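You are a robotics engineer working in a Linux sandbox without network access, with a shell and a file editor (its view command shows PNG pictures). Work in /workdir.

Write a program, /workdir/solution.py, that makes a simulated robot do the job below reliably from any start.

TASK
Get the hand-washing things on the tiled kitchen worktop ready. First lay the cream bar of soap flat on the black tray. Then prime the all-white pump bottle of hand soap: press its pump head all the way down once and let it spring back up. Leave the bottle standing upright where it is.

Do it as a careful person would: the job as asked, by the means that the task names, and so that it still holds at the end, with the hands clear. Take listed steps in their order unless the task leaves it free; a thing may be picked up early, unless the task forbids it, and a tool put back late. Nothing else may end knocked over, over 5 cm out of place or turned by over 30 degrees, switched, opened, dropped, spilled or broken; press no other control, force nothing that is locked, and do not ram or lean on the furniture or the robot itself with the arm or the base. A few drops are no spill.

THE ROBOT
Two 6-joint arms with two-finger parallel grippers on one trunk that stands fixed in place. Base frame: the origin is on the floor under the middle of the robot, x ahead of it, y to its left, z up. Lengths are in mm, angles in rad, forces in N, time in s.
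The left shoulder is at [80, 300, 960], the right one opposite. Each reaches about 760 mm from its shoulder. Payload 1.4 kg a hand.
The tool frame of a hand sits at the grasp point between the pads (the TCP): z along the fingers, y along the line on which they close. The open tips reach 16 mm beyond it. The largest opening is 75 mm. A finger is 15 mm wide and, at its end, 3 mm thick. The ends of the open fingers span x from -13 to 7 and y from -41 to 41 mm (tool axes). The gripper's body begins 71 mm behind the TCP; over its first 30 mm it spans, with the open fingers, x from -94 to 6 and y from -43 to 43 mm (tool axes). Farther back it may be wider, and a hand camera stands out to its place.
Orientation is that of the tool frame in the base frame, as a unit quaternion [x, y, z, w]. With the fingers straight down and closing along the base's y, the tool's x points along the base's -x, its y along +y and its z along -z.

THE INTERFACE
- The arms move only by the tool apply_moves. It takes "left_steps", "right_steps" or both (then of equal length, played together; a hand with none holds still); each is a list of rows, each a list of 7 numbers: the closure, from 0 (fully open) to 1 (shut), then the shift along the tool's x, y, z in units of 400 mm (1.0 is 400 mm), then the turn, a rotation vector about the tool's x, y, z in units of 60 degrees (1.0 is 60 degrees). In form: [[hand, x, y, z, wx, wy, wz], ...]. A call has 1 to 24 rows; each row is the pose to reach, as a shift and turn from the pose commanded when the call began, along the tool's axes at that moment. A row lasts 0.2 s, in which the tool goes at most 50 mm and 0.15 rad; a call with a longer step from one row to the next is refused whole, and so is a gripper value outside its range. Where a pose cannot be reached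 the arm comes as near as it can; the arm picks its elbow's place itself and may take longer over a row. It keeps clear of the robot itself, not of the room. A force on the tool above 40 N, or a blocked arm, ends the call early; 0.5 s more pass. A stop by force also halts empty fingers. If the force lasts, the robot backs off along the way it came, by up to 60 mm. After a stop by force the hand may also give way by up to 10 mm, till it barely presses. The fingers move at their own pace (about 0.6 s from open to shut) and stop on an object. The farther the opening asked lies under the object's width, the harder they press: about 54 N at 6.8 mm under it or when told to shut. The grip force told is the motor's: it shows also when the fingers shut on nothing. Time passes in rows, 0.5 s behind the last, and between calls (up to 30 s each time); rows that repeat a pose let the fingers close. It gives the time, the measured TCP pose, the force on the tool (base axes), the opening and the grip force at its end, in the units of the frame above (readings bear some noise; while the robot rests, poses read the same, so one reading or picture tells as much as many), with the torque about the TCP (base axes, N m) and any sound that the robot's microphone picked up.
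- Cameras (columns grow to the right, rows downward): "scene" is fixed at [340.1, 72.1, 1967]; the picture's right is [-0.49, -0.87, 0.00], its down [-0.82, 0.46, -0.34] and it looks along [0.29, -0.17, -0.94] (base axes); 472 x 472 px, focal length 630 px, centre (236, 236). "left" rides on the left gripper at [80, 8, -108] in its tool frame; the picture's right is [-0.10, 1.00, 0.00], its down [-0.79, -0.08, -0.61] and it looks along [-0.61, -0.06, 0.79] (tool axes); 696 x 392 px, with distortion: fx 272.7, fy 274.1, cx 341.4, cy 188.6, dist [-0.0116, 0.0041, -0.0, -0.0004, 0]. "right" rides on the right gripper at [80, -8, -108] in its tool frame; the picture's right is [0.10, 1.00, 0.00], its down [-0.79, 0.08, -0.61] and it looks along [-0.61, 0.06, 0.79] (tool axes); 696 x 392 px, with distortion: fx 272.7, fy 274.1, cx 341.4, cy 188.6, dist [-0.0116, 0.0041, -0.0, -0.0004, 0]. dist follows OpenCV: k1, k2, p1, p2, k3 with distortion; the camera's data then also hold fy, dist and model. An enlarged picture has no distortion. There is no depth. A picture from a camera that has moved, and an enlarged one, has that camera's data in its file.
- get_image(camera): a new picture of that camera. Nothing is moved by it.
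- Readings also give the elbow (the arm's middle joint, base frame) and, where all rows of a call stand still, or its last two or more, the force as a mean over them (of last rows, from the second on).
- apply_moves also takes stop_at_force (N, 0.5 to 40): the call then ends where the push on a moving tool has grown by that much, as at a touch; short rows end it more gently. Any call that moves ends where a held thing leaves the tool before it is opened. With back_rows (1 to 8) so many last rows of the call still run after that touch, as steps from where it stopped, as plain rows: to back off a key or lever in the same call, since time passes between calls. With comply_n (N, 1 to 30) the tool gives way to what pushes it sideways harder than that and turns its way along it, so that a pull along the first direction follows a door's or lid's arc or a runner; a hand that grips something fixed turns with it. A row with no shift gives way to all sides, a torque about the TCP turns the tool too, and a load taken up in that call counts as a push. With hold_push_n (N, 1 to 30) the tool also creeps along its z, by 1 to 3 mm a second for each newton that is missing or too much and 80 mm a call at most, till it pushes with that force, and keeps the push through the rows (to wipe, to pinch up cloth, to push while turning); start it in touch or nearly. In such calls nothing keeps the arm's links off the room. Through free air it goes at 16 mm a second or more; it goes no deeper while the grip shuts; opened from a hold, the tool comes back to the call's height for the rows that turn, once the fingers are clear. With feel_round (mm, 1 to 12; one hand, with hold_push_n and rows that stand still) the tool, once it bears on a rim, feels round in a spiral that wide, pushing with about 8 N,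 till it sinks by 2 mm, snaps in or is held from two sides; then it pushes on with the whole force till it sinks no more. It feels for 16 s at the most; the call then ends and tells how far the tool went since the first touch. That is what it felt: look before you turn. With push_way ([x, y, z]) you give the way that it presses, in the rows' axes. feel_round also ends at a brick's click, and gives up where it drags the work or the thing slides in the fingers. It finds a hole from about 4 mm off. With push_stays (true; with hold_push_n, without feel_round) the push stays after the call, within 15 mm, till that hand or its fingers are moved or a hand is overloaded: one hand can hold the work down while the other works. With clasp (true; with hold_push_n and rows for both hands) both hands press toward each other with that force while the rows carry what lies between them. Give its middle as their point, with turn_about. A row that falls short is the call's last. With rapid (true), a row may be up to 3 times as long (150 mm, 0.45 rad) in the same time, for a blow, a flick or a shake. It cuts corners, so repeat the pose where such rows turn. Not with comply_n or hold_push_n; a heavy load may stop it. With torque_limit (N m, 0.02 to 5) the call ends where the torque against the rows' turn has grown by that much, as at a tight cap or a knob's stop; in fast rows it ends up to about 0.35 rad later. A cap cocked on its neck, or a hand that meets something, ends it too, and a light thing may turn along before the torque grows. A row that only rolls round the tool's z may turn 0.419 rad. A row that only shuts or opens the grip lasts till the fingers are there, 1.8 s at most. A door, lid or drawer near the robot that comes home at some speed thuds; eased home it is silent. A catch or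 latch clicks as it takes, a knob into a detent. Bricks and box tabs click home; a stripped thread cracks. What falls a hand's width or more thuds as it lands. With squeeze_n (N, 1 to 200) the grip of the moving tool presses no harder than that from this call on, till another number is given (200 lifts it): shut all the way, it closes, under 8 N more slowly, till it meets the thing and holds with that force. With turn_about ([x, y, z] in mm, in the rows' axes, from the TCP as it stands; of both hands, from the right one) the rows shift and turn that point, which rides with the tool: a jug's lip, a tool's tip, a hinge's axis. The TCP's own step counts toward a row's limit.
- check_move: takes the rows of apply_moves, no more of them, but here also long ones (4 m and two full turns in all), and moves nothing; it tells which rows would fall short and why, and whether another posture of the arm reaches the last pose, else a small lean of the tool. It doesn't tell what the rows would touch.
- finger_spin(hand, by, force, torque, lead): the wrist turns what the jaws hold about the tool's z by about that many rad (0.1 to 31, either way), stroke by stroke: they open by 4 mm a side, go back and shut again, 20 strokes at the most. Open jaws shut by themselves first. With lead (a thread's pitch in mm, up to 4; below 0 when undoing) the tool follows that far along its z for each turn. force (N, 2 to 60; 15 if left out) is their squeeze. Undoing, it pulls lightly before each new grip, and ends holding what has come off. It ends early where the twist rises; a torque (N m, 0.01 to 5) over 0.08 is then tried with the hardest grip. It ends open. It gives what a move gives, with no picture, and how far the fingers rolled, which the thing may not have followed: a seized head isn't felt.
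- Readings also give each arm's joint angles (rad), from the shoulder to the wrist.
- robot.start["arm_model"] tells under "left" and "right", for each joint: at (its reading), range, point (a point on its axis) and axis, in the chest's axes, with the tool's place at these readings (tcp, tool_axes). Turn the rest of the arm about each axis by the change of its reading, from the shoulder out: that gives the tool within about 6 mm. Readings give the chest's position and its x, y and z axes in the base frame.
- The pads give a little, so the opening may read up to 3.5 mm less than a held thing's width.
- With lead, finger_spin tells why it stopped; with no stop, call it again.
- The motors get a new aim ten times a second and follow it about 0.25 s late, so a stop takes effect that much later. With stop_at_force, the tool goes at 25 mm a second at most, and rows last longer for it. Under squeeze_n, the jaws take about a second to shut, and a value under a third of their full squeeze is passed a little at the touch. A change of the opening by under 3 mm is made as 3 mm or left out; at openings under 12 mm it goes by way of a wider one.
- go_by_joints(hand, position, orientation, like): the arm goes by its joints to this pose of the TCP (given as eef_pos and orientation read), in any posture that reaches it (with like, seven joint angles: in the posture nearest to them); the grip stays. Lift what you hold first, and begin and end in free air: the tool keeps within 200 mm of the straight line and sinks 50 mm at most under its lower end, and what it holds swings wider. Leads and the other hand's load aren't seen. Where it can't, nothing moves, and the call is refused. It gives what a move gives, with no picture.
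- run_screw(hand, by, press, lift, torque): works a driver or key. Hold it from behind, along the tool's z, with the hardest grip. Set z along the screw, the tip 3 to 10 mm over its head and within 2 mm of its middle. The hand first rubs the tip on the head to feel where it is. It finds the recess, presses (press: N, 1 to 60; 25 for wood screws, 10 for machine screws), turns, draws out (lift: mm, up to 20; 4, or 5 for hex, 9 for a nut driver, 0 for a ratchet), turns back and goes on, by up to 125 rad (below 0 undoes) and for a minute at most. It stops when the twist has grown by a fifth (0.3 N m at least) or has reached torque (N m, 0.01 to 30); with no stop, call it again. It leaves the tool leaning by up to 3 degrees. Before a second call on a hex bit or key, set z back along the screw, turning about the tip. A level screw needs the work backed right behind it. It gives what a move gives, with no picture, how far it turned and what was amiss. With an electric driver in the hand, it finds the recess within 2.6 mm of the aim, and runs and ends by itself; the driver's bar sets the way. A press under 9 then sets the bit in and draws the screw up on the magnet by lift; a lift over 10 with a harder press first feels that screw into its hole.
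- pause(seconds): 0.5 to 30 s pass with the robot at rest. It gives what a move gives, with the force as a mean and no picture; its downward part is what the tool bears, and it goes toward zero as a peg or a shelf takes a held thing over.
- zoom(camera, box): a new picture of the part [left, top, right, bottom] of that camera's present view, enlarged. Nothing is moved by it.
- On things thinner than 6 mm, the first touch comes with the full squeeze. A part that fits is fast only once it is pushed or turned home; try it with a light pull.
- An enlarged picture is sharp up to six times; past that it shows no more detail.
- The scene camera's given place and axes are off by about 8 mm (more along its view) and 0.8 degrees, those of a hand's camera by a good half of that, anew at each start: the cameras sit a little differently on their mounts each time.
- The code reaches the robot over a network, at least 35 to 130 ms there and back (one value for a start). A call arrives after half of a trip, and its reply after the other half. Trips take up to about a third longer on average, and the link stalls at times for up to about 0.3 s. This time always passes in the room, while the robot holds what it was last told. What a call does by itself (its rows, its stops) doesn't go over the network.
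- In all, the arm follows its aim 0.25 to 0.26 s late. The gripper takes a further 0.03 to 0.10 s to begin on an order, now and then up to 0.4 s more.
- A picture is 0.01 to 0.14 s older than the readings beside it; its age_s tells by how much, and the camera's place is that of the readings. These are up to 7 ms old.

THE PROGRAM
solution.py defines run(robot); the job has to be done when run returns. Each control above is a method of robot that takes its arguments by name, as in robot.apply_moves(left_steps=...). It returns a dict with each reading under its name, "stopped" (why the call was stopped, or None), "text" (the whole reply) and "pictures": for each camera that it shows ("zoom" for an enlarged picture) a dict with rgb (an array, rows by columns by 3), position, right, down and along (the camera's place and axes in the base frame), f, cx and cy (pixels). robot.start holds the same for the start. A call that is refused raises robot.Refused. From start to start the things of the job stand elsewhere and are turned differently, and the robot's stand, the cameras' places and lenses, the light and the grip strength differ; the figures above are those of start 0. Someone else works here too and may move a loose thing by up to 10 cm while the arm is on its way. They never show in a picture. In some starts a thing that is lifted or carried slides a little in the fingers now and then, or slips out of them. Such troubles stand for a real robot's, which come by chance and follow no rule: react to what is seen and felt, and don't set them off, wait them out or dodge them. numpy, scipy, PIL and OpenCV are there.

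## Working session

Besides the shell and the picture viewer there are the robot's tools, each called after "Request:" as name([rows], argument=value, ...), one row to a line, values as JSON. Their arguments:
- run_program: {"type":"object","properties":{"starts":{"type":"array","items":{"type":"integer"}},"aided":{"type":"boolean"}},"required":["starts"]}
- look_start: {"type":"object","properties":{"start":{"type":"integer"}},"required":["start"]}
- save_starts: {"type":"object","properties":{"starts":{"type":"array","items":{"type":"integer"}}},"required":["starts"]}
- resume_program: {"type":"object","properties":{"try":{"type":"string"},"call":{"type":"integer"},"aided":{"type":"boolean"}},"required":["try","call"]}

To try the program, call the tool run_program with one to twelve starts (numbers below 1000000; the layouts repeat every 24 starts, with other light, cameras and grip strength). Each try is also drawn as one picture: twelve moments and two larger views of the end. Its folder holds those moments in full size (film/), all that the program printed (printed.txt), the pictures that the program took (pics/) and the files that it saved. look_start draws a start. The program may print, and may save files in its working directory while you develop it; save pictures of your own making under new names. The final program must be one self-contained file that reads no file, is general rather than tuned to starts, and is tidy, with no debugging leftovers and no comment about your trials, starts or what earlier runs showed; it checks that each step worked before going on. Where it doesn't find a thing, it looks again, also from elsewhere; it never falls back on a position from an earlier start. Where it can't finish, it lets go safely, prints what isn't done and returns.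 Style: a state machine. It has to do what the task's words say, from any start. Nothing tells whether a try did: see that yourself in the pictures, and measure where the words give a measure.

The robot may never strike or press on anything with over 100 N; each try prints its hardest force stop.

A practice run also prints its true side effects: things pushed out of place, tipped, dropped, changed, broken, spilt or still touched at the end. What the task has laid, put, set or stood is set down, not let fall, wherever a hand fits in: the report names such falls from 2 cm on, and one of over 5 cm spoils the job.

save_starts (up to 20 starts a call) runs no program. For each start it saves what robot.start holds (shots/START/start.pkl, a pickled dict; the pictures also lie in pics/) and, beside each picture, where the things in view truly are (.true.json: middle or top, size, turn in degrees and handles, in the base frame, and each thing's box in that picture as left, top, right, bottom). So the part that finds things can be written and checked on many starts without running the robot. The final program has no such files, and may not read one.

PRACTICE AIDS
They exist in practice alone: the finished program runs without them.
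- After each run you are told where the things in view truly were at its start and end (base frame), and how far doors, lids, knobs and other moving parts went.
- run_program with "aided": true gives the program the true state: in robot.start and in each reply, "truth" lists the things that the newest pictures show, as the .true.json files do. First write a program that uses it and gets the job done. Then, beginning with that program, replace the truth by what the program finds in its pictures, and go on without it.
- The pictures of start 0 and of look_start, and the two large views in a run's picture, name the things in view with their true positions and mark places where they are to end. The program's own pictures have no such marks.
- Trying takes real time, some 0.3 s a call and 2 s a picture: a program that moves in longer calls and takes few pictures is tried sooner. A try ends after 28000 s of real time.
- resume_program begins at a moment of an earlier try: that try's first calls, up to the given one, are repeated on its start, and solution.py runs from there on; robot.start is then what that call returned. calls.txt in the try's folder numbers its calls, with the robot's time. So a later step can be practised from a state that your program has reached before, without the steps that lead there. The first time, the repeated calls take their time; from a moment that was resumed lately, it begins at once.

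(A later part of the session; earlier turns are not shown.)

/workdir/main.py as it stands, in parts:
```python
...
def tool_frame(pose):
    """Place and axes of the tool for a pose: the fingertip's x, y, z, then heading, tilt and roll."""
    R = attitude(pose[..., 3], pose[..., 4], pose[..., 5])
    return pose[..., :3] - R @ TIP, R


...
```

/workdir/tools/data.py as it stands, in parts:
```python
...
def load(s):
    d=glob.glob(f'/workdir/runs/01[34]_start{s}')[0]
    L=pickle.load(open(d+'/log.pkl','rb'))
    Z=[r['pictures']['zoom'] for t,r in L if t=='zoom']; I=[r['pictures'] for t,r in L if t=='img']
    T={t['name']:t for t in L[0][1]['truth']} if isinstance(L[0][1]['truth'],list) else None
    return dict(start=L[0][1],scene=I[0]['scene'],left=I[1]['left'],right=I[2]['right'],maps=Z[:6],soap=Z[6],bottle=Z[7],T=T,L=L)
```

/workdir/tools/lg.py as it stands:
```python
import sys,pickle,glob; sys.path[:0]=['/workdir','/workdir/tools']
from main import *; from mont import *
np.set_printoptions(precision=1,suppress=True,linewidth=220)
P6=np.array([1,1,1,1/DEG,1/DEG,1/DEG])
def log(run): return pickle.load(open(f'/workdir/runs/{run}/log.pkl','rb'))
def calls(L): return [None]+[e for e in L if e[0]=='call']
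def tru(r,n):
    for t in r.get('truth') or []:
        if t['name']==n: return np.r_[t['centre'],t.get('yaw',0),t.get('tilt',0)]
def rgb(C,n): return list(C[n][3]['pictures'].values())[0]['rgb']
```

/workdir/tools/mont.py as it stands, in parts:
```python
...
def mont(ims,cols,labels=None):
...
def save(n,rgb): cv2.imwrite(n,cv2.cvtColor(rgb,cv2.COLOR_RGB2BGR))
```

```bash
cd /workdir; cat parts/p4_arm.py; sed -n 1,24p parts/p5_plan.py >/dev/null; cat build.sh final.py tools/sol_dev.py dev.py
```

```text
# ---------------------------------------------------------------- moving an arm

# The hand as balls (x, y, z, radius) in the tool frame; a finger's y counts from its pad.
FINGER_BALLS = np.array([[3, 1, 13, 3], [2, 2, 3, 4.5], [0, 3, -8, 6], [-1, 4, -20, 7], [-2, 8, -35, 8],
                         [-6, 1, 9, 3], [-3, 13, -52, 9], [-3, 17, -66, 9], [-17, 2, -4, 4], [-30, 4, -22, 6],
                         [-52, 8, -42, 8], [-75, 14, -62, 12]])
BODY_BALLS = np.r_[np.transpose(combinations([-86, -44, -2], [-35, 0, 35], [-79], [9])),
                   np.transpose(combinations([-82, -6], [-32, 32], [-97], [13])),
                   [[80, -10, -108, 19], [80, 10, -108, 19], [87, -10, -124, 16], [87, 10, -124, 16],
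                    [55, 0, -115, 14], [28, 0, -118, 15], [-44, 0, -125, 36], [-44, 0, -166, 40]]]
FOREARM_RADIUS = 39.0
LEEWAY = 12.0


def hand_balls(opening):
    fingers = [(FINGER_BALLS + [0, opening / 2, 0, 0]) * [1, side, 1, 1] for side in (1, -1)]
    return np.vstack(fingers + [BODY_BALLS])


def line(poses, steps):
    """Poses along straight legs through the given ones, without the first."""
    poses = np.asarray(poses, float)
    shares = np.linspace(0, 1, steps + 1)[1:, None]
    return np.concatenate([a + (b - a) * shares for a, b in zip(poses[:-1], poses[1:])])


def tool_frame(pose):
    """Place and axes of the tool for a pose: the fingertip's x, y, z, then heading, tilt and roll."""
    R = attitude(pose[..., 3], pose[..., 4], pose[..., 5])
    return pose[..., :3] - R @ TIP, R


def poses_at(points, heading, tilt, roll=0.0):
    return np.stack(np.broadcast_arrays(*np.moveaxis(points, -1, 0), heading, tilt, roll), -1)


def raised(pose, height):
    return pose + np.multiply.outer(height, [0, 0, 1, 0, 0, 0])


class Calibration:
    """How an arm truly stands: offsets of its six joints and its base, which vary with posture."""
    STEADY = np.r_[np.radians([1.2, 1.0, 1.2, 3.5, 2.5, 2.5]), 16, 16, 4] ** 2
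    VARYING = np.r_[np.full(3, 0.4 * DEG), np.full(3, 0.8 * DEG), 1.5, 1.5, 1] ** 2
    NOISE = np.r_[0.8, 0.8, 0.8, np.full(3, 0.4 * DEG)] ** 2
    REACH = 0.7

    def __init__(self, kinematics):
        self.kinematics = kinematics
        self.postures, self.frames, self.weights = np.zeros((0, 6)), [], np.zeros((0, 9))

    def covariance(self, q):
        likeness = np.exp(-((q[..., None, :] - self.postures) ** 2).sum(-1) / (2 * self.REACH ** 2))
        return self.STEADY + likeness[..., None] * self.VARYING

    def offsets(self, q):
        return (self.covariance(q) * self.weights).sum(-2)

    def frame(self, q):
        """The true place and axes of the tool at these joint readings."""
        offsets = self.offsets(q)
        p, R = self.kinematics.forward(q + offsets[..., :6])
        return p + offsets[..., 6:], R

    def readings(self, p, R):
        """The joint readings at which the tool is truly at this place."""
        q = self.kinematics.inverse(p, R)
        for _ in range(3):
            offsets = self.offsets(q)
            q = self.kinematics.inverse(p - offsets[..., 6:], R) - offsets[..., :6]
        return q

    def learn(self, q, p, R):
        """Take in that the tool was seen at this place with these joint readings."""
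        self.postures, self.weights = np.vstack([self.postures, q]), np.vstack([self.weights, np.zeros(9)])
        self.frames.append((p, R))
        n = len(self.frames)
        seen_p, seen_R = map(np.array, zip(*self.frames))
        for _ in range(3):
            offsets = self.offsets(self.postures)
            p, R = self.frame(self.postures)
            H = np.dstack([self.kinematics.jacobian(self.postures + offsets[:, :6]), np.tile(np.eye(6, 3), (n, 1, 1))])
            misses = np.c_[seen_p - p, rotvec(seen_R @ transposed(R))] + apply(H, offsets)
            gram = np.einsum('iak,ijk,jbk->iajb', H, self.covariance(self.postures), H).reshape(6 * n, 6 * n)
            shares = np.linalg.solve(gram + np.diag(np.tile(self.NOISE, n)), misses.ravel())
            self.weights = apply(transposed(H), shares.reshape(n, 6))


class Arm:
    """One arm with its gripper and camera. Its poses are true ones, in the overhead camera's frame."""

    def __init__(self, robot, hand):
        self.robot, self.hand = robot, hand
        self.kinematics = Kinematics(robot.start, hand)
        self.calibration = Calibration(self.kinematics)
        self.closure = 0.0
        self.note(robot.start)
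        self.aim = self.q
        p, R = self.kinematics.forward(self.q)
        view = View(robot.start['pictures'][hand])
        self.first_view = view.moved(R.T @ (view.p - p), R.T @ view.R)
        self.camera_place = self.first_view.p
        outward = np.sign(self.kinematics.base[1]) * 10 * DEG
        self.home = np.r_[self.kinematics.base[:2] + 320 * level(outward)[:2], 985, outward, 35 * DEG, 0]

    def note(self, reply):
        self.q = self.kinematics.angles(reply[self.hand + '_joint angles'])
        self.opening = reply[self.hand + '_opening']

    def pose(self):
        p, R = self.calibration.frame(self.q)
        return np.r_[p + R @ TIP, np.arctan2(R[1, 2], R[0, 2]), np.arccos(-R[2, 2]), np.arctan2(R[2, 1], -R[2, 0])]

    def base_offset(self):
        return self.calibration.offsets(self.q)[6:]

    def joints(self, pose):
        """The true joint angles for these poses."""
        p, R = tool_frame(pose)
        return self.kinematics.inverse(p - self.base_offset(), R)

    def readings(self, pose):
        return self.kinematics.bent(self.calibration.readings(*tool_frame(pose)))

    def holds_soap(self):
        return self.closure == 1 and 2 * SOAP_HALF[1] - 8 < self.opening < 2 * SOAP_HALF[1] + 12

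    def balls(self):
        """The arm and what it holds as generous balls (x, y, z, radius)."""
        p, R, joints, _ = self.kinematics.chain(self.q + self.calibration.offsets(self.q)[:6])
        links, hand = line(joints[1:5], 6), hand_balls(self.opening)
        if self.holds_soap():
            hand = np.r_[hand, [[*TIP, 40]]]
        return np.c_[np.r_[links, p + hand[:, :3] @ R.T] + self.base_offset(),
                     np.r_[np.full(len(links), 50), hand[:, 3] + 10]]

    def send(self, aims, **options):
        """Play one row for each set of joint aims. Gives why the robot stopped, or None."""
        for first in range(0, len(aims), 24):
            p0, R0 = self.kinematics.forward(self.aim)
            part = self.kinematics.bent(aims[first:first + 24])
            p, R = self.kinematics.forward(part)
            rows = np.c_[np.full(len(p), self.closure), (p - p0) @ R0 / 400, rotvec(R0.T @ R) / (60 * DEG)]
            reply = self.robot.apply_moves(**{self.hand + '_steps': rows.tolist()}, **options)
            self.note(reply)
            self.aim = self.q if reply['stopped'] else part[-1]
            if reply['stopped']:
                return reply['stopped']
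        return None

    def follow(self, aims, stride):
        """Go through these joint aims: at most stride mm a row, slowly near full reach, gently at both ends."""
        aims = self.kinematics.bent(np.vstack([self.aim, aims]))
        p, R = self.kinematics.forward(aims)
        lengths = np.max([np.linalg.norm(np.diff(p, axis=0), axis=1),
                          330 * np.linalg.norm(rotvec(transposed(R[:-1]) @ R[1:]), axis=1),
                          160 * np.abs(np.diff(aims, axis=0)).max(1),
                          10 * stride * np.abs(np.diff(1 / (aims[:, 2] - Kinematics.STRAIGHT)))], 0)
        way = np.r_[0, np.cumsum(lengths + 1e-6)]
        strides = np.r_[0.5, np.ones(int(way[-1] / stride)), 0.5]
        marks = np.r_[np.cumsum(strides) / strides.sum(), 1] * way[-1]
        stopped = self.send(np.transpose([np.interp(marks, way, joint) for joint in aims.T]))
        if stopped:
            raise Trouble(f'the {self.hand} arm {stopped}')

    def sag(self, q):
        """How far the aims have to lead to bear the hand and what it holds."""
        return self.kinematics.give(q, SAG + SOAP_WEIGHT * self.holds_soap())

    def move(self, *poses, stride=30):
        """Move along straight legs through these poses; the aims lead by the joints' friction and sag."""
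        goals = self.readings(line([self.pose(), *poses], max(32 // len(poses), 2)))
        lead, aims = self.aim - self.q - self.sag(self.q), []
        for goal, step in zip(goals, np.diff([self.q, *goals], axis=0)):
            lead = np.clip(lead + 3 * step, -PLAY, PLAY)
            aims.append(goal + lead)
        self.follow(aims + self.sag(goals), stride)

    def settle(self, pose, tolerance=2.0):
        """Shift the aim until the fingertip has come to rest at this pose."""
        goal = self.readings(pose)
        for _ in range(5):
            if np.linalg.norm(self.kinematics.jacobian(goal, TIP)[:3] @ (goal - self.q)) < tolerance:
                break
            self.follow([self.aim + goal - self.q], 10)

    def bear_down(self, pose, force, stride, pull=0.0):
        """Aim so far past this pose that the fingers press down with this force, and pull with that level one."""
        resting = self.readings(pose)
        self.follow([resting + (pull - force * UP) @ self.kinematics.jacobian(resting, TIP)[:3] / STIFFNESS], stride)

    def rise(self, pose):
        """Lift the hand to this pose, wherever a stop may have left its aim, and take the aim up from there."""
        self.move(pose, stride=8)
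        for _ in range(6):
            if self.pose()[2] > pose[2] - 5:
                resting = self.q + self.sag(self.q)
                self.aim = np.clip(self.aim, resting - PLAY, resting + PLAY)
                return
            self.follow([self.aim + self.readings(pose) - self.q], 8)
        raise Trouble(f'the {self.hand} hand does not rise')

    def go_home(self):
        """Go the last stretch to the home pose by the joints, which also fixes the aim anew."""
        p, R = tool_frame(self.home)
        self.note(self.robot.go_by_joints(hand=self.hand, position=p.tolist(),
                                          orientation=Rotation.from_matrix(R).as_quat().tolist()))
        self.aim = self.kinematics.inverse(p, R)

    def grip(self, closure):
        self.closure = closure
        self.send(np.tile(self.aim, (5, 1)))

    def let_go(self):
        """Open the fingers a little if they grip anything."""
        if self.closure == 1 and self.opening > 2:
            self.grip(max(1 - (self.opening + LEEWAY) / OPENING, 0))

    def picture(self, box=None):
        """What the hand's camera sees, or a part of it enlarged, placed where the arm is thought to be."""
        if box is None:
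            view = View(self.robot.get_image(camera=self.hand)['pictures'][self.hand])
        else:
            view = View(self.robot.zoom(camera=self.hand, box=box)['pictures']['zoom'])
        p, R = self.calibration.frame(self.q)
        return view.moved(p + R @ self.camera_place, R @ self.first_view.R)

    def find_fingers(self):
        """Correct the camera's place on the hand by where it sees the open fingers."""
        view = self.picture().moved(self.first_view.p, self.first_view.R)
        offset, merit = finger_offset([self.first_view, view])
        if merit > 0.3:
            self.camera_place = self.first_view.p - offset

    def past_fingers(self, box=None):
        """The picture without what the fingers hide."""
        p, R = self.calibration.frame(self.q)
        fingers = hand_balls(self.opening)[:2 * len(FINGER_BALLS)]
        return self.picture(box).behind(np.c_[p + fingers[:, :3] @ R.T, fingers[:, 3] + 3])

    def look(self, tiles):
        """Learn from the tiles in the hand's picture where the hand truly is; gives whether they told it."""
        view = tiles.locate(self.past_fingers())
        if view is not None:
            R = view.R @ self.first_view.R.T
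            self.calibration.learn(self.q, view.p - R @ self.camera_place, R)
        return view is not None
cd /workdir && cat parts/p*.py > main.py
"""main.py without the development notes -> solution.py"""
import re,ast
s=open('/workdir/main.py').read()
s=s.replace("def note(*a):\n    pass\n\n\n","")
s=re.sub(r'(?m)^ +note\(.*\n','',s)
assert not re.search(r'(?<![.\w])note\((?!self)',s)
tree=ast.parse(s)
names={n.id for n in ast.walk(tree) if isinstance(n,ast.Name) and isinstance(n.ctx,ast.Load)}|{n.attr for n in ast.walk(tree) if isinstance(n,ast.Attribute)}
for n in ast.walk(tree):
    if isinstance(n,(ast.FunctionDef,ast.ClassDef)) and n.name not in names and not n.name.startswith('__'): print('unused',n.name)
    if isinstance(n,ast.FunctionDef):
        load={m.id for m in ast.walk(n) if isinstance(m,ast.Name) and isinstance(m.ctx,ast.Load)}
        for m in ast.walk(n):
            if isinstance(m,ast.Name) and isinstance(m.ctx,ast.Store) and m.id not in load and m.id!='_': print('unused local',n.name,m.id)
for n in tree.body:
    if isinstance(n,ast.Assign) and isinstance(n.targets[0],ast.Name) and n.targets[0].id not in names: print('unused',n.targets[0].id)
print('long lines',[i+1 for i,l in enumerate(s.split('\n')) if len(l)>120],'total',s.count('\n'))
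open('/workdir/solution.py','w').write(s)
import sys
sys.path.insert(0,'/workdir')
import dev
def run(robot):
    dev.run(robot)
"""Development wrapper: runs main.py, logs every call and state to files."""
import sys,pickle,time,traceback
import numpy as np
import main
np.set_printoptions(precision=1,suppress=True,linewidth=220)
LOG=[]; P6=np.array([1,1,1,1/main.DEG,1/main.DEG,1/main.DEG]); D=np.array([1,1,1/main.DEG])
def say(*a):
    with open('trace.txt','a') as f: print(*a,file=f)
class Spy:
    def __init__(s,r): s._r=r; s.start=r.start; s.Refused=r.Refused; s.n=0; s.truth={t['name']:t for t in r.start.get('truth') or []}; s.last=r.start
    def __getattr__(s,k):
        f=getattr(s._r,k)
        def g(**kw):
            r=f(**kw); s.n+=1; s.last=r
            for t in r.get('truth') or []: s.truth[t['name']]=t
            LOG.append(('call',k,kw,r))
            if r.get('stopped'): say('   STOP',s.n,r['stopped'][:110])
            snd=[f'{x}:{r[x]}' for x in r if 'sound' in x or 'hear' in x or 'short' in x]
            if snd: say('   ',s.n,snd)
            return r
        return g
def wrap(cls,name,after):
    f=getattr(cls,name)
    def g(s,*a,**k):
        r=f(s,*a,**k); after(s,r,*a,**k); return r
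    g.__name__=name; setattr(cls,name,g)
def tr(spy,n):
    t=spy.truth.get(n); return None if t is None else np.r_[t['centre'],t.get('yaw',0),t.get('tilt',0)]
def install(spy):
    A=main.Arm; J=main.Job
    f0=A.send
    def send(s,aims,**o):
        q0,a0=s.q.copy(),s.aim.copy(); r=f0(s,aims,**o); LOG.append(('send',s.hand,q0,a0,aims,s.q.copy(),r)); return r
    A.send=send
    f1=A.look
    def look(s,tiles):
        p0=s.pose(); t=time.time(); ok=f1(s,tiles); LOG.append(('look',s.hand,s.q.copy(),ok,None,None,spy.n,s.pose()))
        say('   look',spy.n,s.hand,ok,'pose',s.pose()*P6,'moved',(s.pose()-p0)*P6,'%.1fs'%(time.time()-t)); return ok
    A.look=look
    f2=A.picture
    def picture(s,box=None):
        v=f2(s,box); LOG.append(('pic',s.hand,s.q.copy(),v.p,v.R,spy.n,s.pose())); return v
    A.picture=picture
    f3=A.settle
    def settle(s,pose,*a,**k):
        e0=(s.pose()-pose)[:3]; n=spy.n; r=f3(s,pose,*a,**k); say('   settle',spy.n,e0,'->',(s.pose()-pose)*P6,spy.n-n); return r
    A.settle=settle
    wrap(A,'grip',lambda s,r,c,**k: say('   grip',spy.n,s.hand,round(c,2),s.opening))
    for name in STATES:
        def mk(name):
            f=getattr(J,name)
            def g(s):
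                t=time.time(); say('>',name,spy.n,s.arm.hand if s.arm else '',(s.hold if name=='pick' else ''),*([np.reshape(s.goal,(-1,6))*P6] if name in('pick','drag','put') else [s.goal*P6] if name=='press' else []))
                if s.layout: LOG.append(('state',name,spy.n,main.copy.deepcopy(s.layout),s.goal))
                try: r=f(s)
                except (main.Trouble,spy.Refused) as e: say('  TROUBLE',e); raise
                if name=='survey':
                    L=s.layout; say('   soap',L.soap*D,'tray',L.tray*D,'bottle',L.bottle*D,'| true',tr(spy,'bar of soap'),tr(spy,'lacquer tray'),tr(spy,'hand soap bottle'),'%.0fs'%(time.time()-t))
                return r
            g.__name__=name; setattr(J,name,g)
        if hasattr(J,name): mk(name)
STATES=['prepare','survey','choose','push','drag','pick','carry','put','press','touch','aim','calibrate','recover','search','give_up']
def run(robot,fn=None):
    spy=Spy(robot); install(spy); LOG.append(('start',robot.start))
    main.say=say
    def note(*a):
        say('   ',spy.n,*[(x*P6 if len(x)==6 else x*D if a[0]!='pump' else x) if isinstance(x,np.ndarray) else round(float(x),2) if isinstance(x,(float,np.floating)) else x for x in a])
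    main.note=note
    try: (fn or main.run)(spy)
    except Exception: say(traceback.format_exc()); print(traceback.format_exc()[-400:])
    finally: pickle.dump(LOG,open('log.pkl','wb'))
```

```bash
cd /workdir; cat > tools/slide.py <<'E'
import sys; sys.path.insert(0,'/workdir/tools')
from lg import *
def T(r,n):
    for t in r.get('truth') or []:
        if t['name']==n and 'centre' in t: return np.r_[t['centre'],t.get('yaw',0),t.get('tilt',0)]
for pat in sys.argv[1:]:
  for d in sorted(glob.glob(f'/workdir/runs/{pat}_*')):
    try: L=pickle.load(open(d+'/log.pkl','rb'))
    except Exception: continue
    state=''; out=[]; n=0; cur=None
    for e in L:
        if e[0]=='state':
            state=e[1]
            if state=='carry': cur=[]; out.append((e[2],cur))
        if e[0]=='call':
            n+=1
            if state=='carry' and e[1]=='apply_moves':
                s=T(e[3],'bar of soap'); h='left' if 'left_steps' in e[2] else 'right'
                if s is not None and e[3][h+'_opening']>40: cur.append('%d/%d'%(s[2]-12-880,s[4]))
    print(d[14:],' | '.join(f'{k}: '+' '.join(c) for k,c in out))
E
ls -d runs/*/log.pkl | cut -d/ -f2 | cut -d_ -f1 | uniq -c | tail -30 | tr '\n' ' '; python3 tools/slide.py 072 069 065 064 063 062 2>&1 | cut -c1-260
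```

```text
      1 032       4 033       3 034       3 035       4 036       8 037       3 038       8 039       1 040       3 041       3 042      11 043       2 044       8 045       6 055       4 056       2 057      12 058       8 059      10 060       6 061       3 062       7 063       6 064       8 065       2 067      12 069       4 070       3 071       6 072 072_start4806 97: 12/0 12/2 11/5 11/6 | 120: 15/2 12/2 10/2 7/1 | 135: 10/1 10/5 11/6 | 203: 32/0 33/0 33/0 33/0
072_start4809 134: 30/0 35/0 35/0 | 163: 34/1 36/1 32/3 34/3 34/3
072_start4810 60: 30/0 30/0 31/1 | 90: 30/3 29/4 32/3 35/2 34/2 34/1 35/1
072_start4812 86: 31/3 31/3 | 112: 30/1 30/1 33/1 38/1 36/1 36/1
072_start4818 64: 34/0 35/1 | 98: 29/0 31/0 33/0 39/4 40/4
072_start4819 60:  | 83: 27/1 34/1 31/1 26/1 27/2 32/2
069_start4812 
069_start4813 
069_start4814 
069_start4815 
069_start4816 
069_start4817 
069_start4818 
069_start4819 
069_start4820 
069_start4821 
069_start4822 
069_start4823 
065_start2426 125: 22/1 26/1 33/0 38/1 39/1
065_start2438 90: 33/1 36/1 34/1 27/0 30/0 34/1
065_start2439 50:  | 71:  | 92: 32/0 31/0 30/1 | 125: 34/1 33/1 36/0 38/0 39/3 39/3
065_start2440 52: 29/1 33/0 33/3 | 79: 32/0 29/1 | 105: 41/14 41/14 | 131: 19/15 19/15 | 157: 44/19 45/19 46/19 46/19
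065_start2441 56: 33/0 | 142: 33/0 | 152: 34/0 | 162: 30/1 33/0 29/2 29/2 | 222:  | 242: 32/1 35/2 | 260: 34/2 | 270: 35/2 33/1 31/5 31/5
065_start2444 85: 31/0 31/0 33/1
065_start2446 65:  | 85: 31/0 33/1 | 118: 29/0 | 140: 28/0 34/2 35/4 36/4
065_start2447 83: 32/0 29/0 30/0 31/0
064_start14 
064_start17 
064_start2 
064_start20 
064_start22 
064_start23 
063_start14 
063_start15 
063_start17 
063_start2 
063_start20 
063_start22 
063_start23 
062_start2 
062_start2420 
062_start2422 
```

```bash
cd /workdir; python3 tools/slide.py 067 061 060 059 058 057 056 055 045 2>&1 | awk 'NF>1' | cut -c1-240; cat tools/mont.py
```

```text
060_start2409 144: 23/1 32/0 33/0 30/5 33/4 37/4 31/5 33/4
060_start2417 49: 29/0 35/0 36/1 37/1 37/2 37/1 37/1
060_start2418 77: 31/1 25/1 33/0 | 112:  | 136: 30/0 37/0 37/2 31/1 33/1
060_start2419 66: 33/2 33/2 31/2 34/2 | 103: 31/0 31/0 34/2 34/2 31/7 33/6 35/6 30/10 28/10
060_start2420 84: 29/1 30/1 31/1
060_start2421 68: 33/0 34/4 30/4 | 105: 30/0 34/0 33/0 30/0
060_start2422 48: 30/0 29/0 30/0 | 75: 32/0 37/2 36/4
060_start2423 88: 27/0 37/0 31/0 30/0 32/0 33/0
060_start2481 148: 27/0 28/0 28/0 32/0 32/0 33/0 36/0 33/0 34/1
059_start2409 170: 31/0 32/0 32/0 35/1 36/1 38/1 40/1
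059_start2412 95: 30/2 31/2 32/3 32/3 35/2 34/7 33/7 36/6
059_start2413 89: 23/0 23/1 29/0 30/1 31/2 33/4
059_start2414 92: 27/0 31/1 33/1
059_start2415 58: 34/0 36/1 32/1 | 111: 27/0 29/1 31/0 33/0 36/0 36/0
059_start2416 71: 28/1 31/0 31/0 | 103: 36/0 34/0 35/0 39/0 38/0 38/0
059_start2433 299: 24/1 31/1 31/1 36/0 37/1 35/0 35/1 37/1
059_start2457 150: 31/0 29/0 29/1 31/4 34/5 33/5 32/5
058_start2400 66: 32/0 31/1 31/1 | 99: 16/2 32/0 33/0 32/0 36/0 31/1 32/0
058_start2401 49: 33/1 34/1 | 74: 30/0 33/1 38/3 37/4
058_start2402 82: 24/1 29/1 30/2 31/3
058_start2403 55: 25/1 36/0 32/1 | 89: 29/0 38/0 35/0 37/0
058_start2404 72: 29/0 37/0 35/4 36/4
058_start2405 49: 30/0 32/0 31/4 32/4
058_start2406 94: 28/0 29/0 31/1 | 131: 29/0 32/0 34/0 36/0 36/0 37/1 37/1 33/0
058_start2407 53:  | 72: 32/0 32/0 | 98: 25/1 34/0 38/0 37/0 37/0
058_start2408 185: 32/1 34/0 32/0 33/1
058_start2410 73: 29/1 | 94: 35/0 27/3 | 130: 25/1 41/0 | 155: 31/0 31/0 34/0 34/1 33/1 33/1 35/1
058_start2411 88: 33/0 35/0 36/0 | 119: 31/0 38/0 39/0 40/0 40/1
057_start1134 89: 25/1 30/1 29/0 31/0 | 122: 30/0 32/0 33/0 35/0 33/0 34/0 36/1 32/1
057_start1156 82: 25/1 38/1 33/0 30/0 32/1
055_start1026 57: 32/0 37/2 32/1 | 139: 31/0 31/0 35/3 35/4
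055_start1036 56: 31/0 30/0 34/0
055_start1064 95: 30/0 34/2 33/2
055_start1134 94: 25/1 37/0 26/0 37/0 33/0 32/0 30/5 | 132: 29/0 28/0 32/4 29/7 27/10 30/10 30/10 30/10
055_start123 93: 32/0 33/0 | 119: 31/1 28/1 35/0
045_start12 72: 28/1 29/0 30/0 31/1 30/0 32/0 34/0 35/1 35/1 32/0
045_start13 78: 36/0 32/3 33/1 34/1
045_start14 89: 30/0 29/0 31/0
045_start20 67: 30/1 27/1 35/0
045_start23 71: 31/0 33/0 32/4 31/4
045_start6 82: 28/1 32/0 34/0 31/1 | 131: 31/0 31/0 33/0 34/4 36/4 37/4 35/4
045_start8 91: 31/1 32/1 32/1 32/1
045_start9 133: 30/1 31/0 32/0 31/1 33/0 35/1 35/2 34/2
import pickle,sys,numpy as np,cv2
def mont(ims,cols,labels=None):
    h=max(i.shape[0] for i in ims); w=max(i.shape[1] for i in ims)
    rows=(len(ims)+cols-1)//cols
    M=np.zeros((rows*h,cols*w,3),np.uint8)
    for k,i in enumerate(ims):
        i=np.ascontiguousarray(i).copy()
        if labels is not None: cv2.putText(i,str(labels[k]),(4,18),0,0.6,(255,0,255),2)
        M[k//cols*h:k//cols*h+i.shape[0],k%cols*w:k%cols*w+i.shape[1]]=i
    return M
def save(n,rgb): cv2.imwrite(n,cv2.cvtColor(rgb,cv2.COLOR_RGB2BGR))
```

```bash
cd /workdir; cat parts/p2_vision.py
```

```text
# ---------------------------------------------------------------- pictures

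NO_BALLS = np.zeros((0, 4))


def blur(image, sigma):
    return cv2.GaussianBlur(image, (0, 0), sigma)


def detail(image, seen, fine, coarse):
    """What a plan shows between two sizes of grain, where it is seen."""
    weight = seen.astype(np.float32)
    a, b = (blur(image * weight, size) / np.maximum(blur(weight, size), 1e-3) for size in (fine, coarse))
    return (a - b) * weight


def sample(image, uv):
    """The image's values at these pixel places."""
    flat = np.reshape(uv, (-1, 2)).astype(np.float32)
    maps = np.resize(flat, (-(-len(flat) // 256), 256, 2))
    values = cv2.remap(image, maps, None, cv2.INTER_LINEAR, borderMode=cv2.BORDER_REPLICATE)
    return values.reshape((-1,) + image.shape[2:])[:len(flat)].reshape(uv.shape[:-1] + image.shape[2:])


class View:
    """A picture with its camera. Its tones are brightness, blueness and redness, as logarithms."""

    def __init__(self, picture):
        r, g, b = np.moveaxis(np.log(picture['rgb'].astype(np.float32) + 12), -1, 0)
        self.tones = np.dstack([(r + g) / 2, b - (r + g) / 2, r - g])
        self.size = np.array(r.shape[::-1])
        self.p = np.array(picture['position'], float)
        self.R = Rotation.from_matrix(np.c_[picture['right'], picture['down'], picture['along']]).as_matrix()
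        self.focal = np.array([picture['f'], picture.get('fy', picture['f'])])
        self.centre = np.array([picture['cx'], picture['cy']]) - 0.5
        self.k1, self.k2 = picture.get('dist', (0, 0))[:2]
        self.hidden = None

    def moved(self, p, R):
        view = copy.copy(self)
        view.p, view.R = p, R
        return view

    def behind(self, balls):
        """The view without what these balls (x, y, z, radius) hide."""
        view = copy.copy(self)
        view.hidden = np.zeros(self.tones.shape[:2], np.float32)
        depths = (balls[:, :3] - self.p) @ self.R[:, 2]
        for (u, v), radius, depth in zip(self.project(balls[:, :3]), balls[:, 3], depths):
            if depth > radius:
                cv2.circle(view.hidden, (round(u), round(v)), round(self.focal[0] * radius / depth), 1, -1)
        return view

    def without_glints(self, width):
        """The view without bright lines that are narrower than so many pixels."""
        view = copy.copy(self)
        disc = cv2.getStructuringElement(cv2.MORPH_ELLIPSE, 2 * (int(width) | 1,))
        view.tones = cv2.morphologyEx(self.tones, cv2.MORPH_OPEN, disc)
        return view

    def stretch(self, xy):
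        r2 = np.minimum((xy ** 2).sum(-1, keepdims=True), 4)
        return 1 + self.k1 * r2 + self.k2 * r2 ** 2

    def project(self, points):
        d = (points - self.p) @ self.R
        xy = d[..., :2] / np.maximum(d[..., 2:], 1)
        return xy * self.stretch(xy) * self.focal + self.centre

    def ray(self, uv):
        xy = (uv - self.centre) / self.focal
        xy = xy / self.stretch(xy)
        return np.concatenate([xy, np.ones_like(xy[..., :1])], -1) @ self.R.T

    def shows(self, uv):
        inside = ((uv > 1) & (uv < self.size - 2)).all(-1)
        return inside if self.hidden is None else inside & (sample(self.hidden, uv) == 0)

    def scale(self, point):
        """Pixels to a millimetre at this point."""
        return self.focal[0] / np.linalg.norm(point - self.p)

    def plan(self, points):
        """The tones at these points, and which of them are in view."""
        uv = self.project(points)
        return sample(self.tones, uv), self.shows(uv)


def ground(step, z):
    """A grid over the part of the worktop that matters."""
    x, y = np.meshgrid(np.arange(420, 1080, step), np.arange(-560, 440, step), indexing='ij')
    return np.dstack([x, y, np.full(x.shape, z)])


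def stencil(half, corner, yaw, step, grow=0.0):
    """The cells of a plan that a rounded rectangle covers, grown by some millimetres."""
    n = int((np.hypot(*half) + 30) / step)
    cells = np.dstack(np.meshgrid(*2 * [np.arange(-n, n + 1) * step], indexing='ij'))
    return (outside(local([0, 0, yaw], cells), half, corner) < grow).astype(np.float32)


def mean_under(image, mask):
    return cv2.filter2D(image, -1, mask / mask.sum(), borderType=cv2.BORDER_REPLICATE)


def peaks(scores, points, yaws, count, apart):
    """The best (score, place) pairs in plans of scores, one plan for each yaw."""
    best, which = np.max(scores, 0), np.argmax(scores, 0)
    best[(points[..., 0] < FRONT) | (points[..., 0] > BACK)] = -np.inf
    places = []
    for _ in range(count):
        cell = np.unravel_index(best.argmax(), best.shape)
        places.append((best[cell], np.r_[points[cell][:2], yaws[which[cell]]]))
        best[np.linalg.norm(points - points[cell], axis=-1) < apart] = -np.inf
    return places


# ---------------------------------------------------------------- finding things

def block(half, corner, low, high, bevel):
    """The corner points of an upright block with rounded edges."""
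    rings = []
    for angle in np.radians([0, 45, 90]):
        inset, rise = bevel * (1 - np.cos(angle)), bevel * (1 - np.sin(angle))
        rings += [outline(half - inset, max(corner - inset, 0), z) for z in (low + rise, high - rise)]
    return np.concatenate(rings)


def drum(radius, low, high):
    return np.concatenate([outline(np.full(2, radius), radius, z, steps=6) for z in (low, high)])


SOAP_SHAPE = [block(SOAP_HALF, SOAP_CORNER, 0, SOAP_HEIGHT, 9)]
TRAY_SHAPE = [outline(TRAY_HALF - 0.8, TRAY_CORNER, TRAY_RIM - TOP - 2)]
BOTTLE_SHAPE = [block(BOTTLE_HALF, 10, 0, BOTTLE_HEIGHT, 4.4), drum(PUMP_RADIUS, PUMP_HEIGHT - 11, PUMP_HEIGHT),
                drum(13.5, BOTTLE_HEIGHT + 10, BOTTLE_HEIGHT + 24)]
NEAR_BOTTLE_SHAPE = [block(BOTTLE_HALF, 7, BOTTLE_HEIGHT - 45, BOTTLE_HEIGHT + 3, 7), *BOTTLE_SHAPE[1:],
                     drum(4, BOTTLE_HEIGHT, PUMP_HEIGHT - 5), drum(4, 0, SPOUT - 7)[:, ::-1] + (PUMP_HEIGHT - 5) * UP]


def shares(shape):
    """How many points stand for the outline of each part: more for the larger ones."""
    sizes = np.array([np.linalg.norm(np.ptp(part, axis=0)) for part in shape])
    return np.round((64 + 32 * len(shape)) * sizes / sizes.sum()).astype(int)


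def silhouette(view, shape, place, base):
    """Pixels along the outline of a thing made of convex parts, and their outward normals."""
    hulls = []
    for part in shape:
        corners = view.project(placed(place, part) + base * UP).astype(np.float32)
        corners = cv2.convexHull(corners, clockwise=False)[:, 0]
        sides = np.roll(corners, -1, 0) - corners
        lengths = np.linalg.norm(sides, axis=1) + 1e-6
        hulls.append((corners, sides, lengths, sides[:, ::-1] * [1, -1] / lengths[:, None]))
    points, normals = [], []
    for hull, count in zip(hulls, shares(shape)):
        corners, sides, lengths, outward = hull
        ends = np.cumsum(lengths)
        along = (np.arange(count) + 0.5) / count * ends[-1]
        k = np.searchsorted(ends, along)
        uv = corners[k] + sides[k] * (1 - (ends[k] - along) / lengths[k])[:, None]
        seen = view.shows(uv)
        for other in hulls:
            if other is not hull:
                seen &= ((uv[:, None] - other[0]) * other[3]).sum(-1).max(1) > 0
        points.append(uv[seen])
        normals.append(outward[k][seen])
    return np.concatenate(points), np.concatenate(normals)


def share_in_sight(view, shape, place, base):
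    """How much of a thing's outline the view would show."""
    return len(silhouette(view, shape, place, base)[0]) / shares(shape).sum()


def fit_outline(view, shape, guess, merit, spread, offsets=([0], [0], [0], [0]), gaps=(3.5, 1.2)):
    """The place and base height at which the outline has most merit, and that merit.

    The search begins at the guess (x, y, yaw, base height) with all combinations of the offsets.
    merit(deep, inner, outer) judges the tones across the outline, at a coarse and then at a fine gap.
    """
    spread = np.array(spread, float)
    free = np.flatnonzero(spread)
    scale = view.scale(guess[[0, 1, 3]])
    states = list(guess + np.transpose(combinations(*offsets)))
    for gap, keep, share in zip(gaps, (3, 1), (1.0, 0.3)):
        gap = max(gap * scale, 1.3)
        tones = blur(view.tones, gap / 1.5)

        def loss(step, start):
            state = start.copy()
            state[free] += step * spread[free] * share
            uv, normals = silhouette(view, shape, state[:3], state[3])
            if len(uv) < 20:
                return 0.0
            return -np.mean(merit(*sample(tones, uv + np.multiply.outer([-gap - 3.5 * scale, -gap, gap], normals))))

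        simplex = np.vstack([np.zeros(len(free)), np.eye(len(free))])
        fits = []
        for state in sorted(states, key=lambda s: loss(simplex[0], s))[:keep]:
            found = minimize(loss, simplex[0], (state,), 'Nelder-Mead',
                             options=dict(initial_simplex=simplex, xatol=0.06, fatol=1))
            state[free] += found.x * spread[free] * share
            fits.append((found.fun, state))
        least, state = min(fits, key=lambda fit: fit[0])
        states = [state]
    return state[:3], state[3], -least


def contrast(inner, outer):
    """How clearly two sets of tones differ, from 0 to 1."""
    return np.tanh(np.linalg.norm((inner - outer) * [5, 10, 10], axis=-1))


def paleness(view):
    """Judges from 0 to 1 whether tones are paler than the tray and its shadows in this view."""
    dim = np.percentile(view.tones[::4, ::4, 0], [3, 97]) @ [0.65, 0.35]
    return lambda tones: np.clip((tones[..., 0] - dim) / 0.3, 0, 1)


def tray_places(view):
    """Likely places of the tray: a dark rectangle with a bright surround."""
    points = ground(4.0, TRAY_RIM)
    tones, seen = view.plan(points)
    dark = np.where(seen, tones[..., 0] < np.percentile(tones[seen, 0], 85) - 0.85, 0.5).astype(np.float32)
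    yaws = np.arange(0, 180, 4) * DEG
    scores = []
    for yaw in yaws:
        core, inner, outer = (stencil(TRAY_HALF, TRAY_CORNER, yaw, 4.0, grow) for grow in (-25, 0, 20))
        scores.append(mean_under(dark, core) + mean_under(dark, inner - core) - 2 * mean_under(dark, outer - inner))
    return peaks(scores, points, yaws, 2, 80)


def fit_tray(view, guess, rise=0):
    """The tray's place near the guess, the height it seems to stand at, and a merit."""
    def merit(deep, inner, outer):
        return np.tanh((outer - inner)[:, 0])

    matt = view.without_glints(5 * view.scale(np.r_[guess[:2], TOP]))
    offsets = [-7, 0, 7], [-7, 0, 7], [0], np.unique([-rise, 0, rise])
    return fit_outline(matt, TRAY_SHAPE, np.r_[guess, TOP], merit, (5, 5, 0.04, rise), offsets)


def tile_tones(view):
    """The usual brightness and blueness of the tiles."""
    tones = view.tones[::4, ::4, :2].reshape(-1, 2)
    return np.median(tones[tones[:, 0] > np.percentile(tones[:, 0], 92) - 0.3], 0)


def soap_places(view):
    """Likely places of the soap: a bright, even patch, as yellow as most tiles and with a darker edge."""
    bright, usual = tile_tones(view)
    points = ground(2.0, TOP + SOAP_HEIGHT - 5)
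    rows, columns = np.nonzero(view.shows(view.project(points)))
    points = points[rows.min():rows.max() + 1, columns.min():columns.max() + 1]
    tones, seen = view.plan(points)
    tones = blur(tones, 0.8)
    yaws = np.arange(0, 180, 15) * DEG
    scores = []
    for yaw in yaws:
        core, whole = (stencil(SOAP_HALF, SOAP_CORNER, yaw, 2.0, grow) for grow in (-4, 2))
        mean = mean_under(tones, core)
        spread = np.sqrt(np.maximum(mean_under(tones ** 2, core) - mean ** 2, 0))
        shade = np.minimum(mean[..., 0] - mean_under(tones[..., 0], whole - core), 0.17)
        odd = np.maximum(np.abs(mean[..., 1] - usual + 0.02) - 0.08, 0) + np.maximum(bright - 0.1 - mean[..., 0], 0) / 2
        scores.append(0.2 * (shade - odd - mean_under(1 - seen.astype(np.float32), core)) - spread @ [0.1, 1, 0.5])
    return peaks(scores, points, yaws, 2, 50)


def fit_soap(view, guess, base, shift=5.0):
    """The soap's place near the guess, and a merit: a smooth top that, on tiles, darkens toward a clear outline."""
    pale = paleness(view)

    def merit(deep, inner, outer):
        if base == TRAY_FLOOR:
            return pale(np.minimum(deep, inner + 0.3)) * contrast(inner, outer) - 0.25
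        shade = (deep - inner) @ [1, 1, 0]
        uneven = (3 * np.maximum(shade - 0.55, 0)) ** 2 + ((inner[:, 1] - np.median(inner[:, 1])) / 0.2) ** 2
        return 0.4 * contrast(inner, outer) + 0.6 * np.tanh(10 * shade) - np.tanh(uneven)

    offsets = np.outer([shift, shift, 0.15], [-1, 0, 1])
    place, _, merit = fit_outline(view, SOAP_SHAPE, np.r_[guess, base], merit, (5, 5, 0.1, 0), (*offsets, [0]))
    top = np.dstack(np.broadcast_arrays(np.arange(-29.0, 30)[:, None], np.arange(-16, 17), base + SOAP_HEIGHT - 2))
    tones, seen = view.plan(placed(place, top))
    return place, merit - 25 * np.abs(detail(tones[..., 1], seen, 1.2, 4)).sum() / max(seen.sum(), 1)


def bottle_merit(view, tray, places):
    """Judges a bottle's outline: pale within and whiter than without, or any edge where the tray may shine."""
    pale = paleness(view)
    on_tray = outside(local(tray, places), TRAY_HALF, TRAY_CORNER)[..., None] < -10

    def merit(deep, inner, outer):
        step = inner - outer
        edge = np.maximum(step @ [1, 4, 0], 0) + 4 * on_tray * np.abs(step[..., 0])
        return pale(np.minimum(deep, inner + 0.3)) * np.tanh(edge)

    return merit


def bottle_places(view, tray):
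    """Likely places of the bottle on and round the tray, found by shifting its outline about some anchors."""
    anchors, steps = ground(44.0, TRAY_FLOOR).reshape(-1, 3), np.arange(-20, 21, 4.0)
    anchors = anchors[outside(local(tray, anchors), TRAY_HALF, TRAY_CORNER) < 70]
    shifts, yaws = np.transpose(combinations(steps, steps, [0])), np.arange(4) * np.pi / 8
    scale = view.scale(np.r_[tray[:2], TOP])
    tones, scores = blur(view.tones, 2 * scale), np.zeros((len(yaws), len(anchors), len(shifts)))
    for j, anchor in enumerate(anchors):
        merit, middle = bottle_merit(view, tray, anchor + shifts), anchor + BOTTLE_HEIGHT / 2 * UP
        for i, yaw in enumerate(yaws):
            uv, normals = silhouette(view, BOTTLE_SHAPE, np.r_[anchor[:2], yaw], TRAY_FLOOR)
            if len(uv) > 50:
                uv = uv[::3] + (view.project(middle + shifts) - view.project(middle))[:, None]
                scores[i, j] = merit(*(sample(tones, uv + d * scale * normals[::3]) for d in (-6.5, -3, 3))).mean(1)
    return peaks(scores, anchors[:, None] + shifts, yaws, 3, 35)


def fit_bottle(view, tray, guess):
    """The bottle's place near the guess, and a merit."""
    offsets = [-6, 0, 6], [-6, 0, 6], np.arange(0, 90, 15) * DEG, [0]
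    place, _, merit = fit_outline(view, BOTTLE_SHAPE, np.r_[guess, TRAY_FLOOR], bottle_merit(view, tray, guess),
                                  (5, 5, 0.1, 0), offsets, (3.5, 2.2))
    return place, merit


def fit_pump(view, head, yaw):
    """The middle of the pump head's top as a hand's camera sees it near the given point, and a merit.

    The spout points across one of the sides of the bottle, which is turned by yaw.
    """
    scale, turns, sizes = view.scale(head), np.arange(4) * np.pi / 2, [1]
    for gap, reach in (2.0, 21), (1.2, 5), (0.8, 2):
        steps = np.arange(-reach, reach + 0.1, 0.6 * gap)
        tones, shifts = blur(view.tones, scale * gap / 2), np.transpose(combinations(steps, steps))
        trials = []
        for spout, size in itertools.product(yaw + turns, sizes):
            point = view.p + (head - view.p) / size
            uv, normals = silhouette(view, NEAR_BOTTLE_SHAPE, np.r_[point[:2], spout], point[2] - PUMP_HEIGHT)
            if len(uv) < 40:
                return head, 0.0
            uv = uv + scale * shifts[:, None]
            inner, outer = (sample(tones, uv + side * scale * gap * normals) for side in (-1, 1))
            odd = inner - np.median(inner, -2, keepdims=True)
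            odd[..., 0] = np.minimum(odd[..., 0] + 0.5, 0) / 2
            merits = ((contrast(inner, outer) - np.tanh((odd ** 2).sum(-1) / 0.15 ** 2)) * view.shows(uv)).mean(1)
            merits -= (shifts ** 2).sum(1) / 60 ** 2
            trials.append((merits.max(), spout, point, shifts[merits.argmax()]))
        merit, yaw, point, shift = max(trials, key=lambda trial: trial[0])
        ray = view.ray(view.project(point) + scale * shift)
        head = view.p + ray * np.linalg.norm(point - view.p) / np.linalg.norm(ray)
        turns, sizes = np.array([-0.07, 0, 0.07]), [0.96, 1, 1.04]
    return head, merit
```

```bash
cd /workdir; cat > /tmp/v.py <<'E'
import sys; sys.path.insert(0,'/workdir/tools')
from lg import *
ims=[];lab=[]
for run in ['072_start4806','072_start4809','072_start4819','065_start2440']:
    L=log(run); state=''; n=0
    for e in L:
        if e[0]=='state': state=e[1]
        if e[0]=='call':
            n+=1
            if state=='carry' and e[1]=='get_image' and e[2]['camera']!='scene':
                ims.append(list(e[3]['pictures'].values())[0]['rgb']); lab.append(f'{run} {n}')
save('/workdir/view/held.png',mont(ims[:6],2,lab))
print(lab)
E
python3 /tmp/v.py
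```

```text
['072_start4806 105', '072_start4806 140', '072_start4806 211', '072_start4809 173', '072_start4819 94', '065_start2440 57', '065_start2440 165']
```

View /workdir/view/held.png

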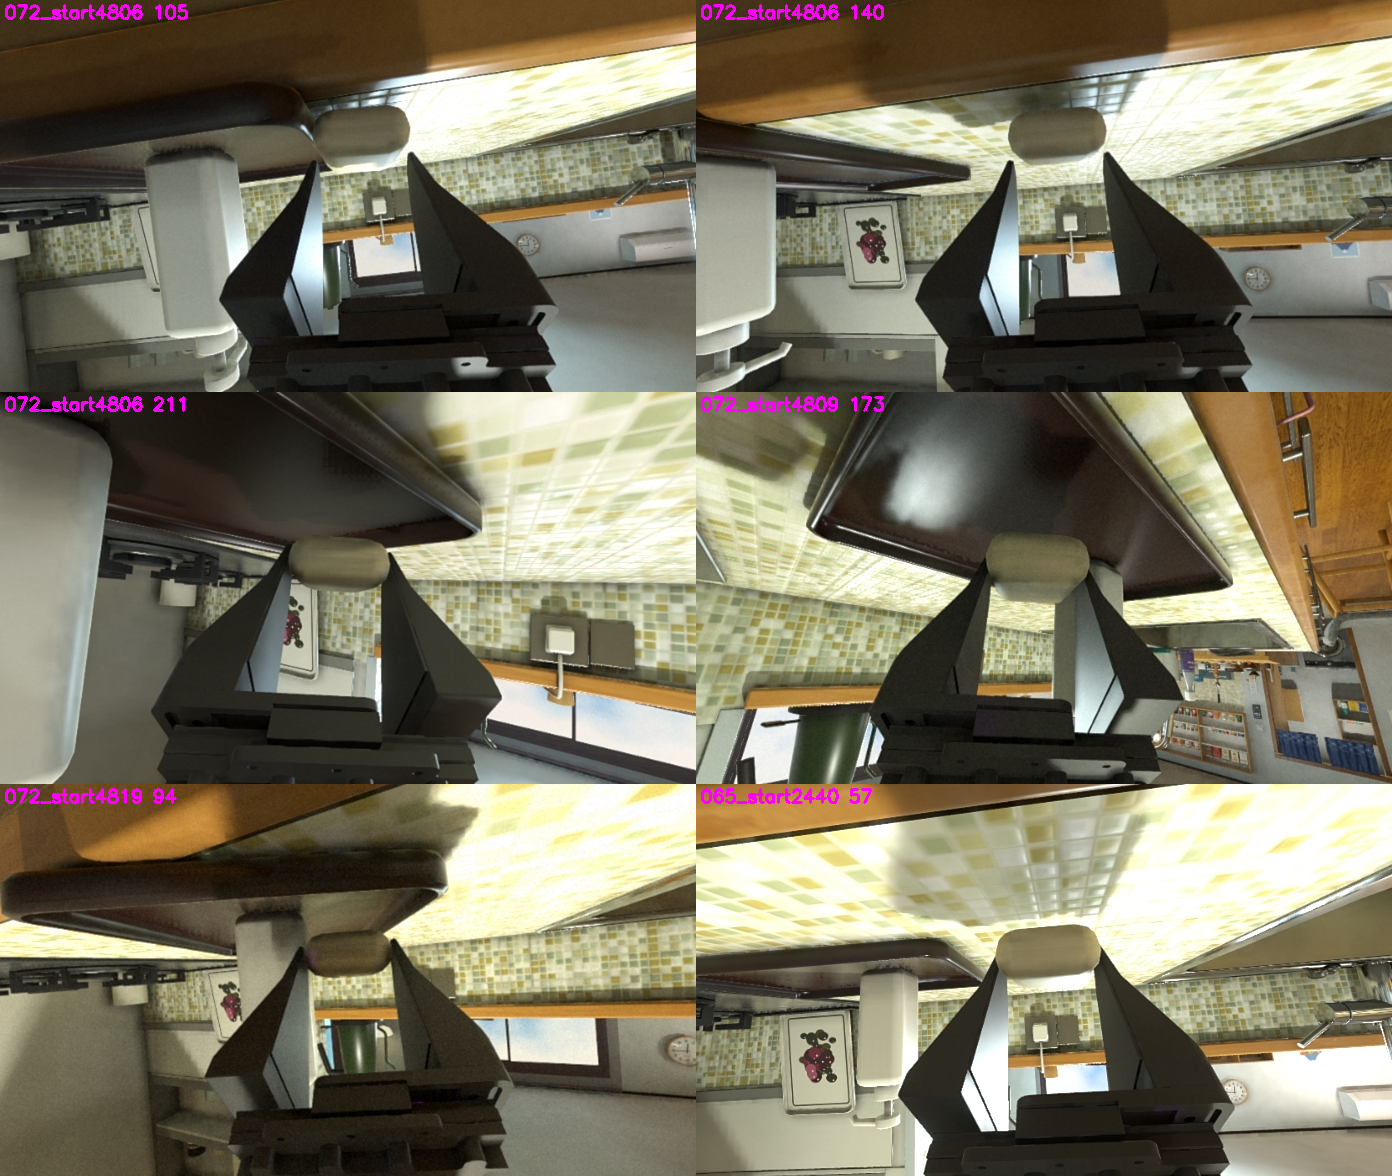

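```bash
cd /workdir; sh build.sh; cat > tools/held_set.py <<'E'
import sys; sys.path.insert(0,'/workdir/tools')
from lg import *
def T(r,n):
    for t in r.get('truth') or []:
        if t['name']==n and 'centre' in t: return np.r_[t['centre'],t.get('yaw',0),t.get('tilt',0)]
S=[]
for d in sorted(glob.glob('/workdir/runs/0[4-9]*')):
    if int(d[14:17])<41: continue
    try: L=pickle.load(open(d+'/log.pkl','rb'))
    except Exception: continue
    state='';goal=None;last=None;op={}
    for e in L:
        if e[0]=='state':
            state=e[1]
            if state=='pick': goal=e[4]
        if e[0]=='call':
            last=e
            for h in ('left','right'):
                if h+'_opening' in e[3]: op[h]=e[3][h+'_opening']
        if e[0]=='pic' and state=='carry' and goal is not None and op[e[1]]>40:
            s=T(last[3],'bar of soap')
            if s is None: continue
            p,R=tool_frame(e[6])
            S.append(dict(run=d[14:],n=e[5],hand=e[1],pic=last[3]['pictures'][e[1]],cp=R.T@(e[3]-p),cR=R.T@e[4],pose=e[6],tilt=goal[4],soap=s,opening=op[e[1]]))
pickle.dump(S,open('/workdir/view/held.pkl','wb')); print(len(S))
h=np.array([s['pose'][2]-(s['soap'][2]-12) for s in S]); print(np.sort(h).round())
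E
python3 tools/held_set.py
```

```text
100
[-8. -2.  0.  0.  1.  1.  1.  2.  3.  3.  3.  3.  3.  3.  3.  3.  3.  4.  4.  4.  4.  4.  4.  4.  4.  4.  4.  4.  4.  4.  5.  5.  5.  5.  5.  5.  5.  5.  5.  5.  5.  5.  5.  5.  5.  5.  5.  5.  5.  5.  5.  6.  6.  6.
  6.  6.  6.  6.  6.  6.  6.  6.  6.  6.  6.  6.  6.  7.  7.  7.  7.  7.  7.  7.  7.  7.  7.  7.  7.  7.  7.  8.  8.  8.  8.  8.  8.  8.  8.  8.  9.  9.  9.  9.  9.  9. 10. 11. 24. 25.]
```

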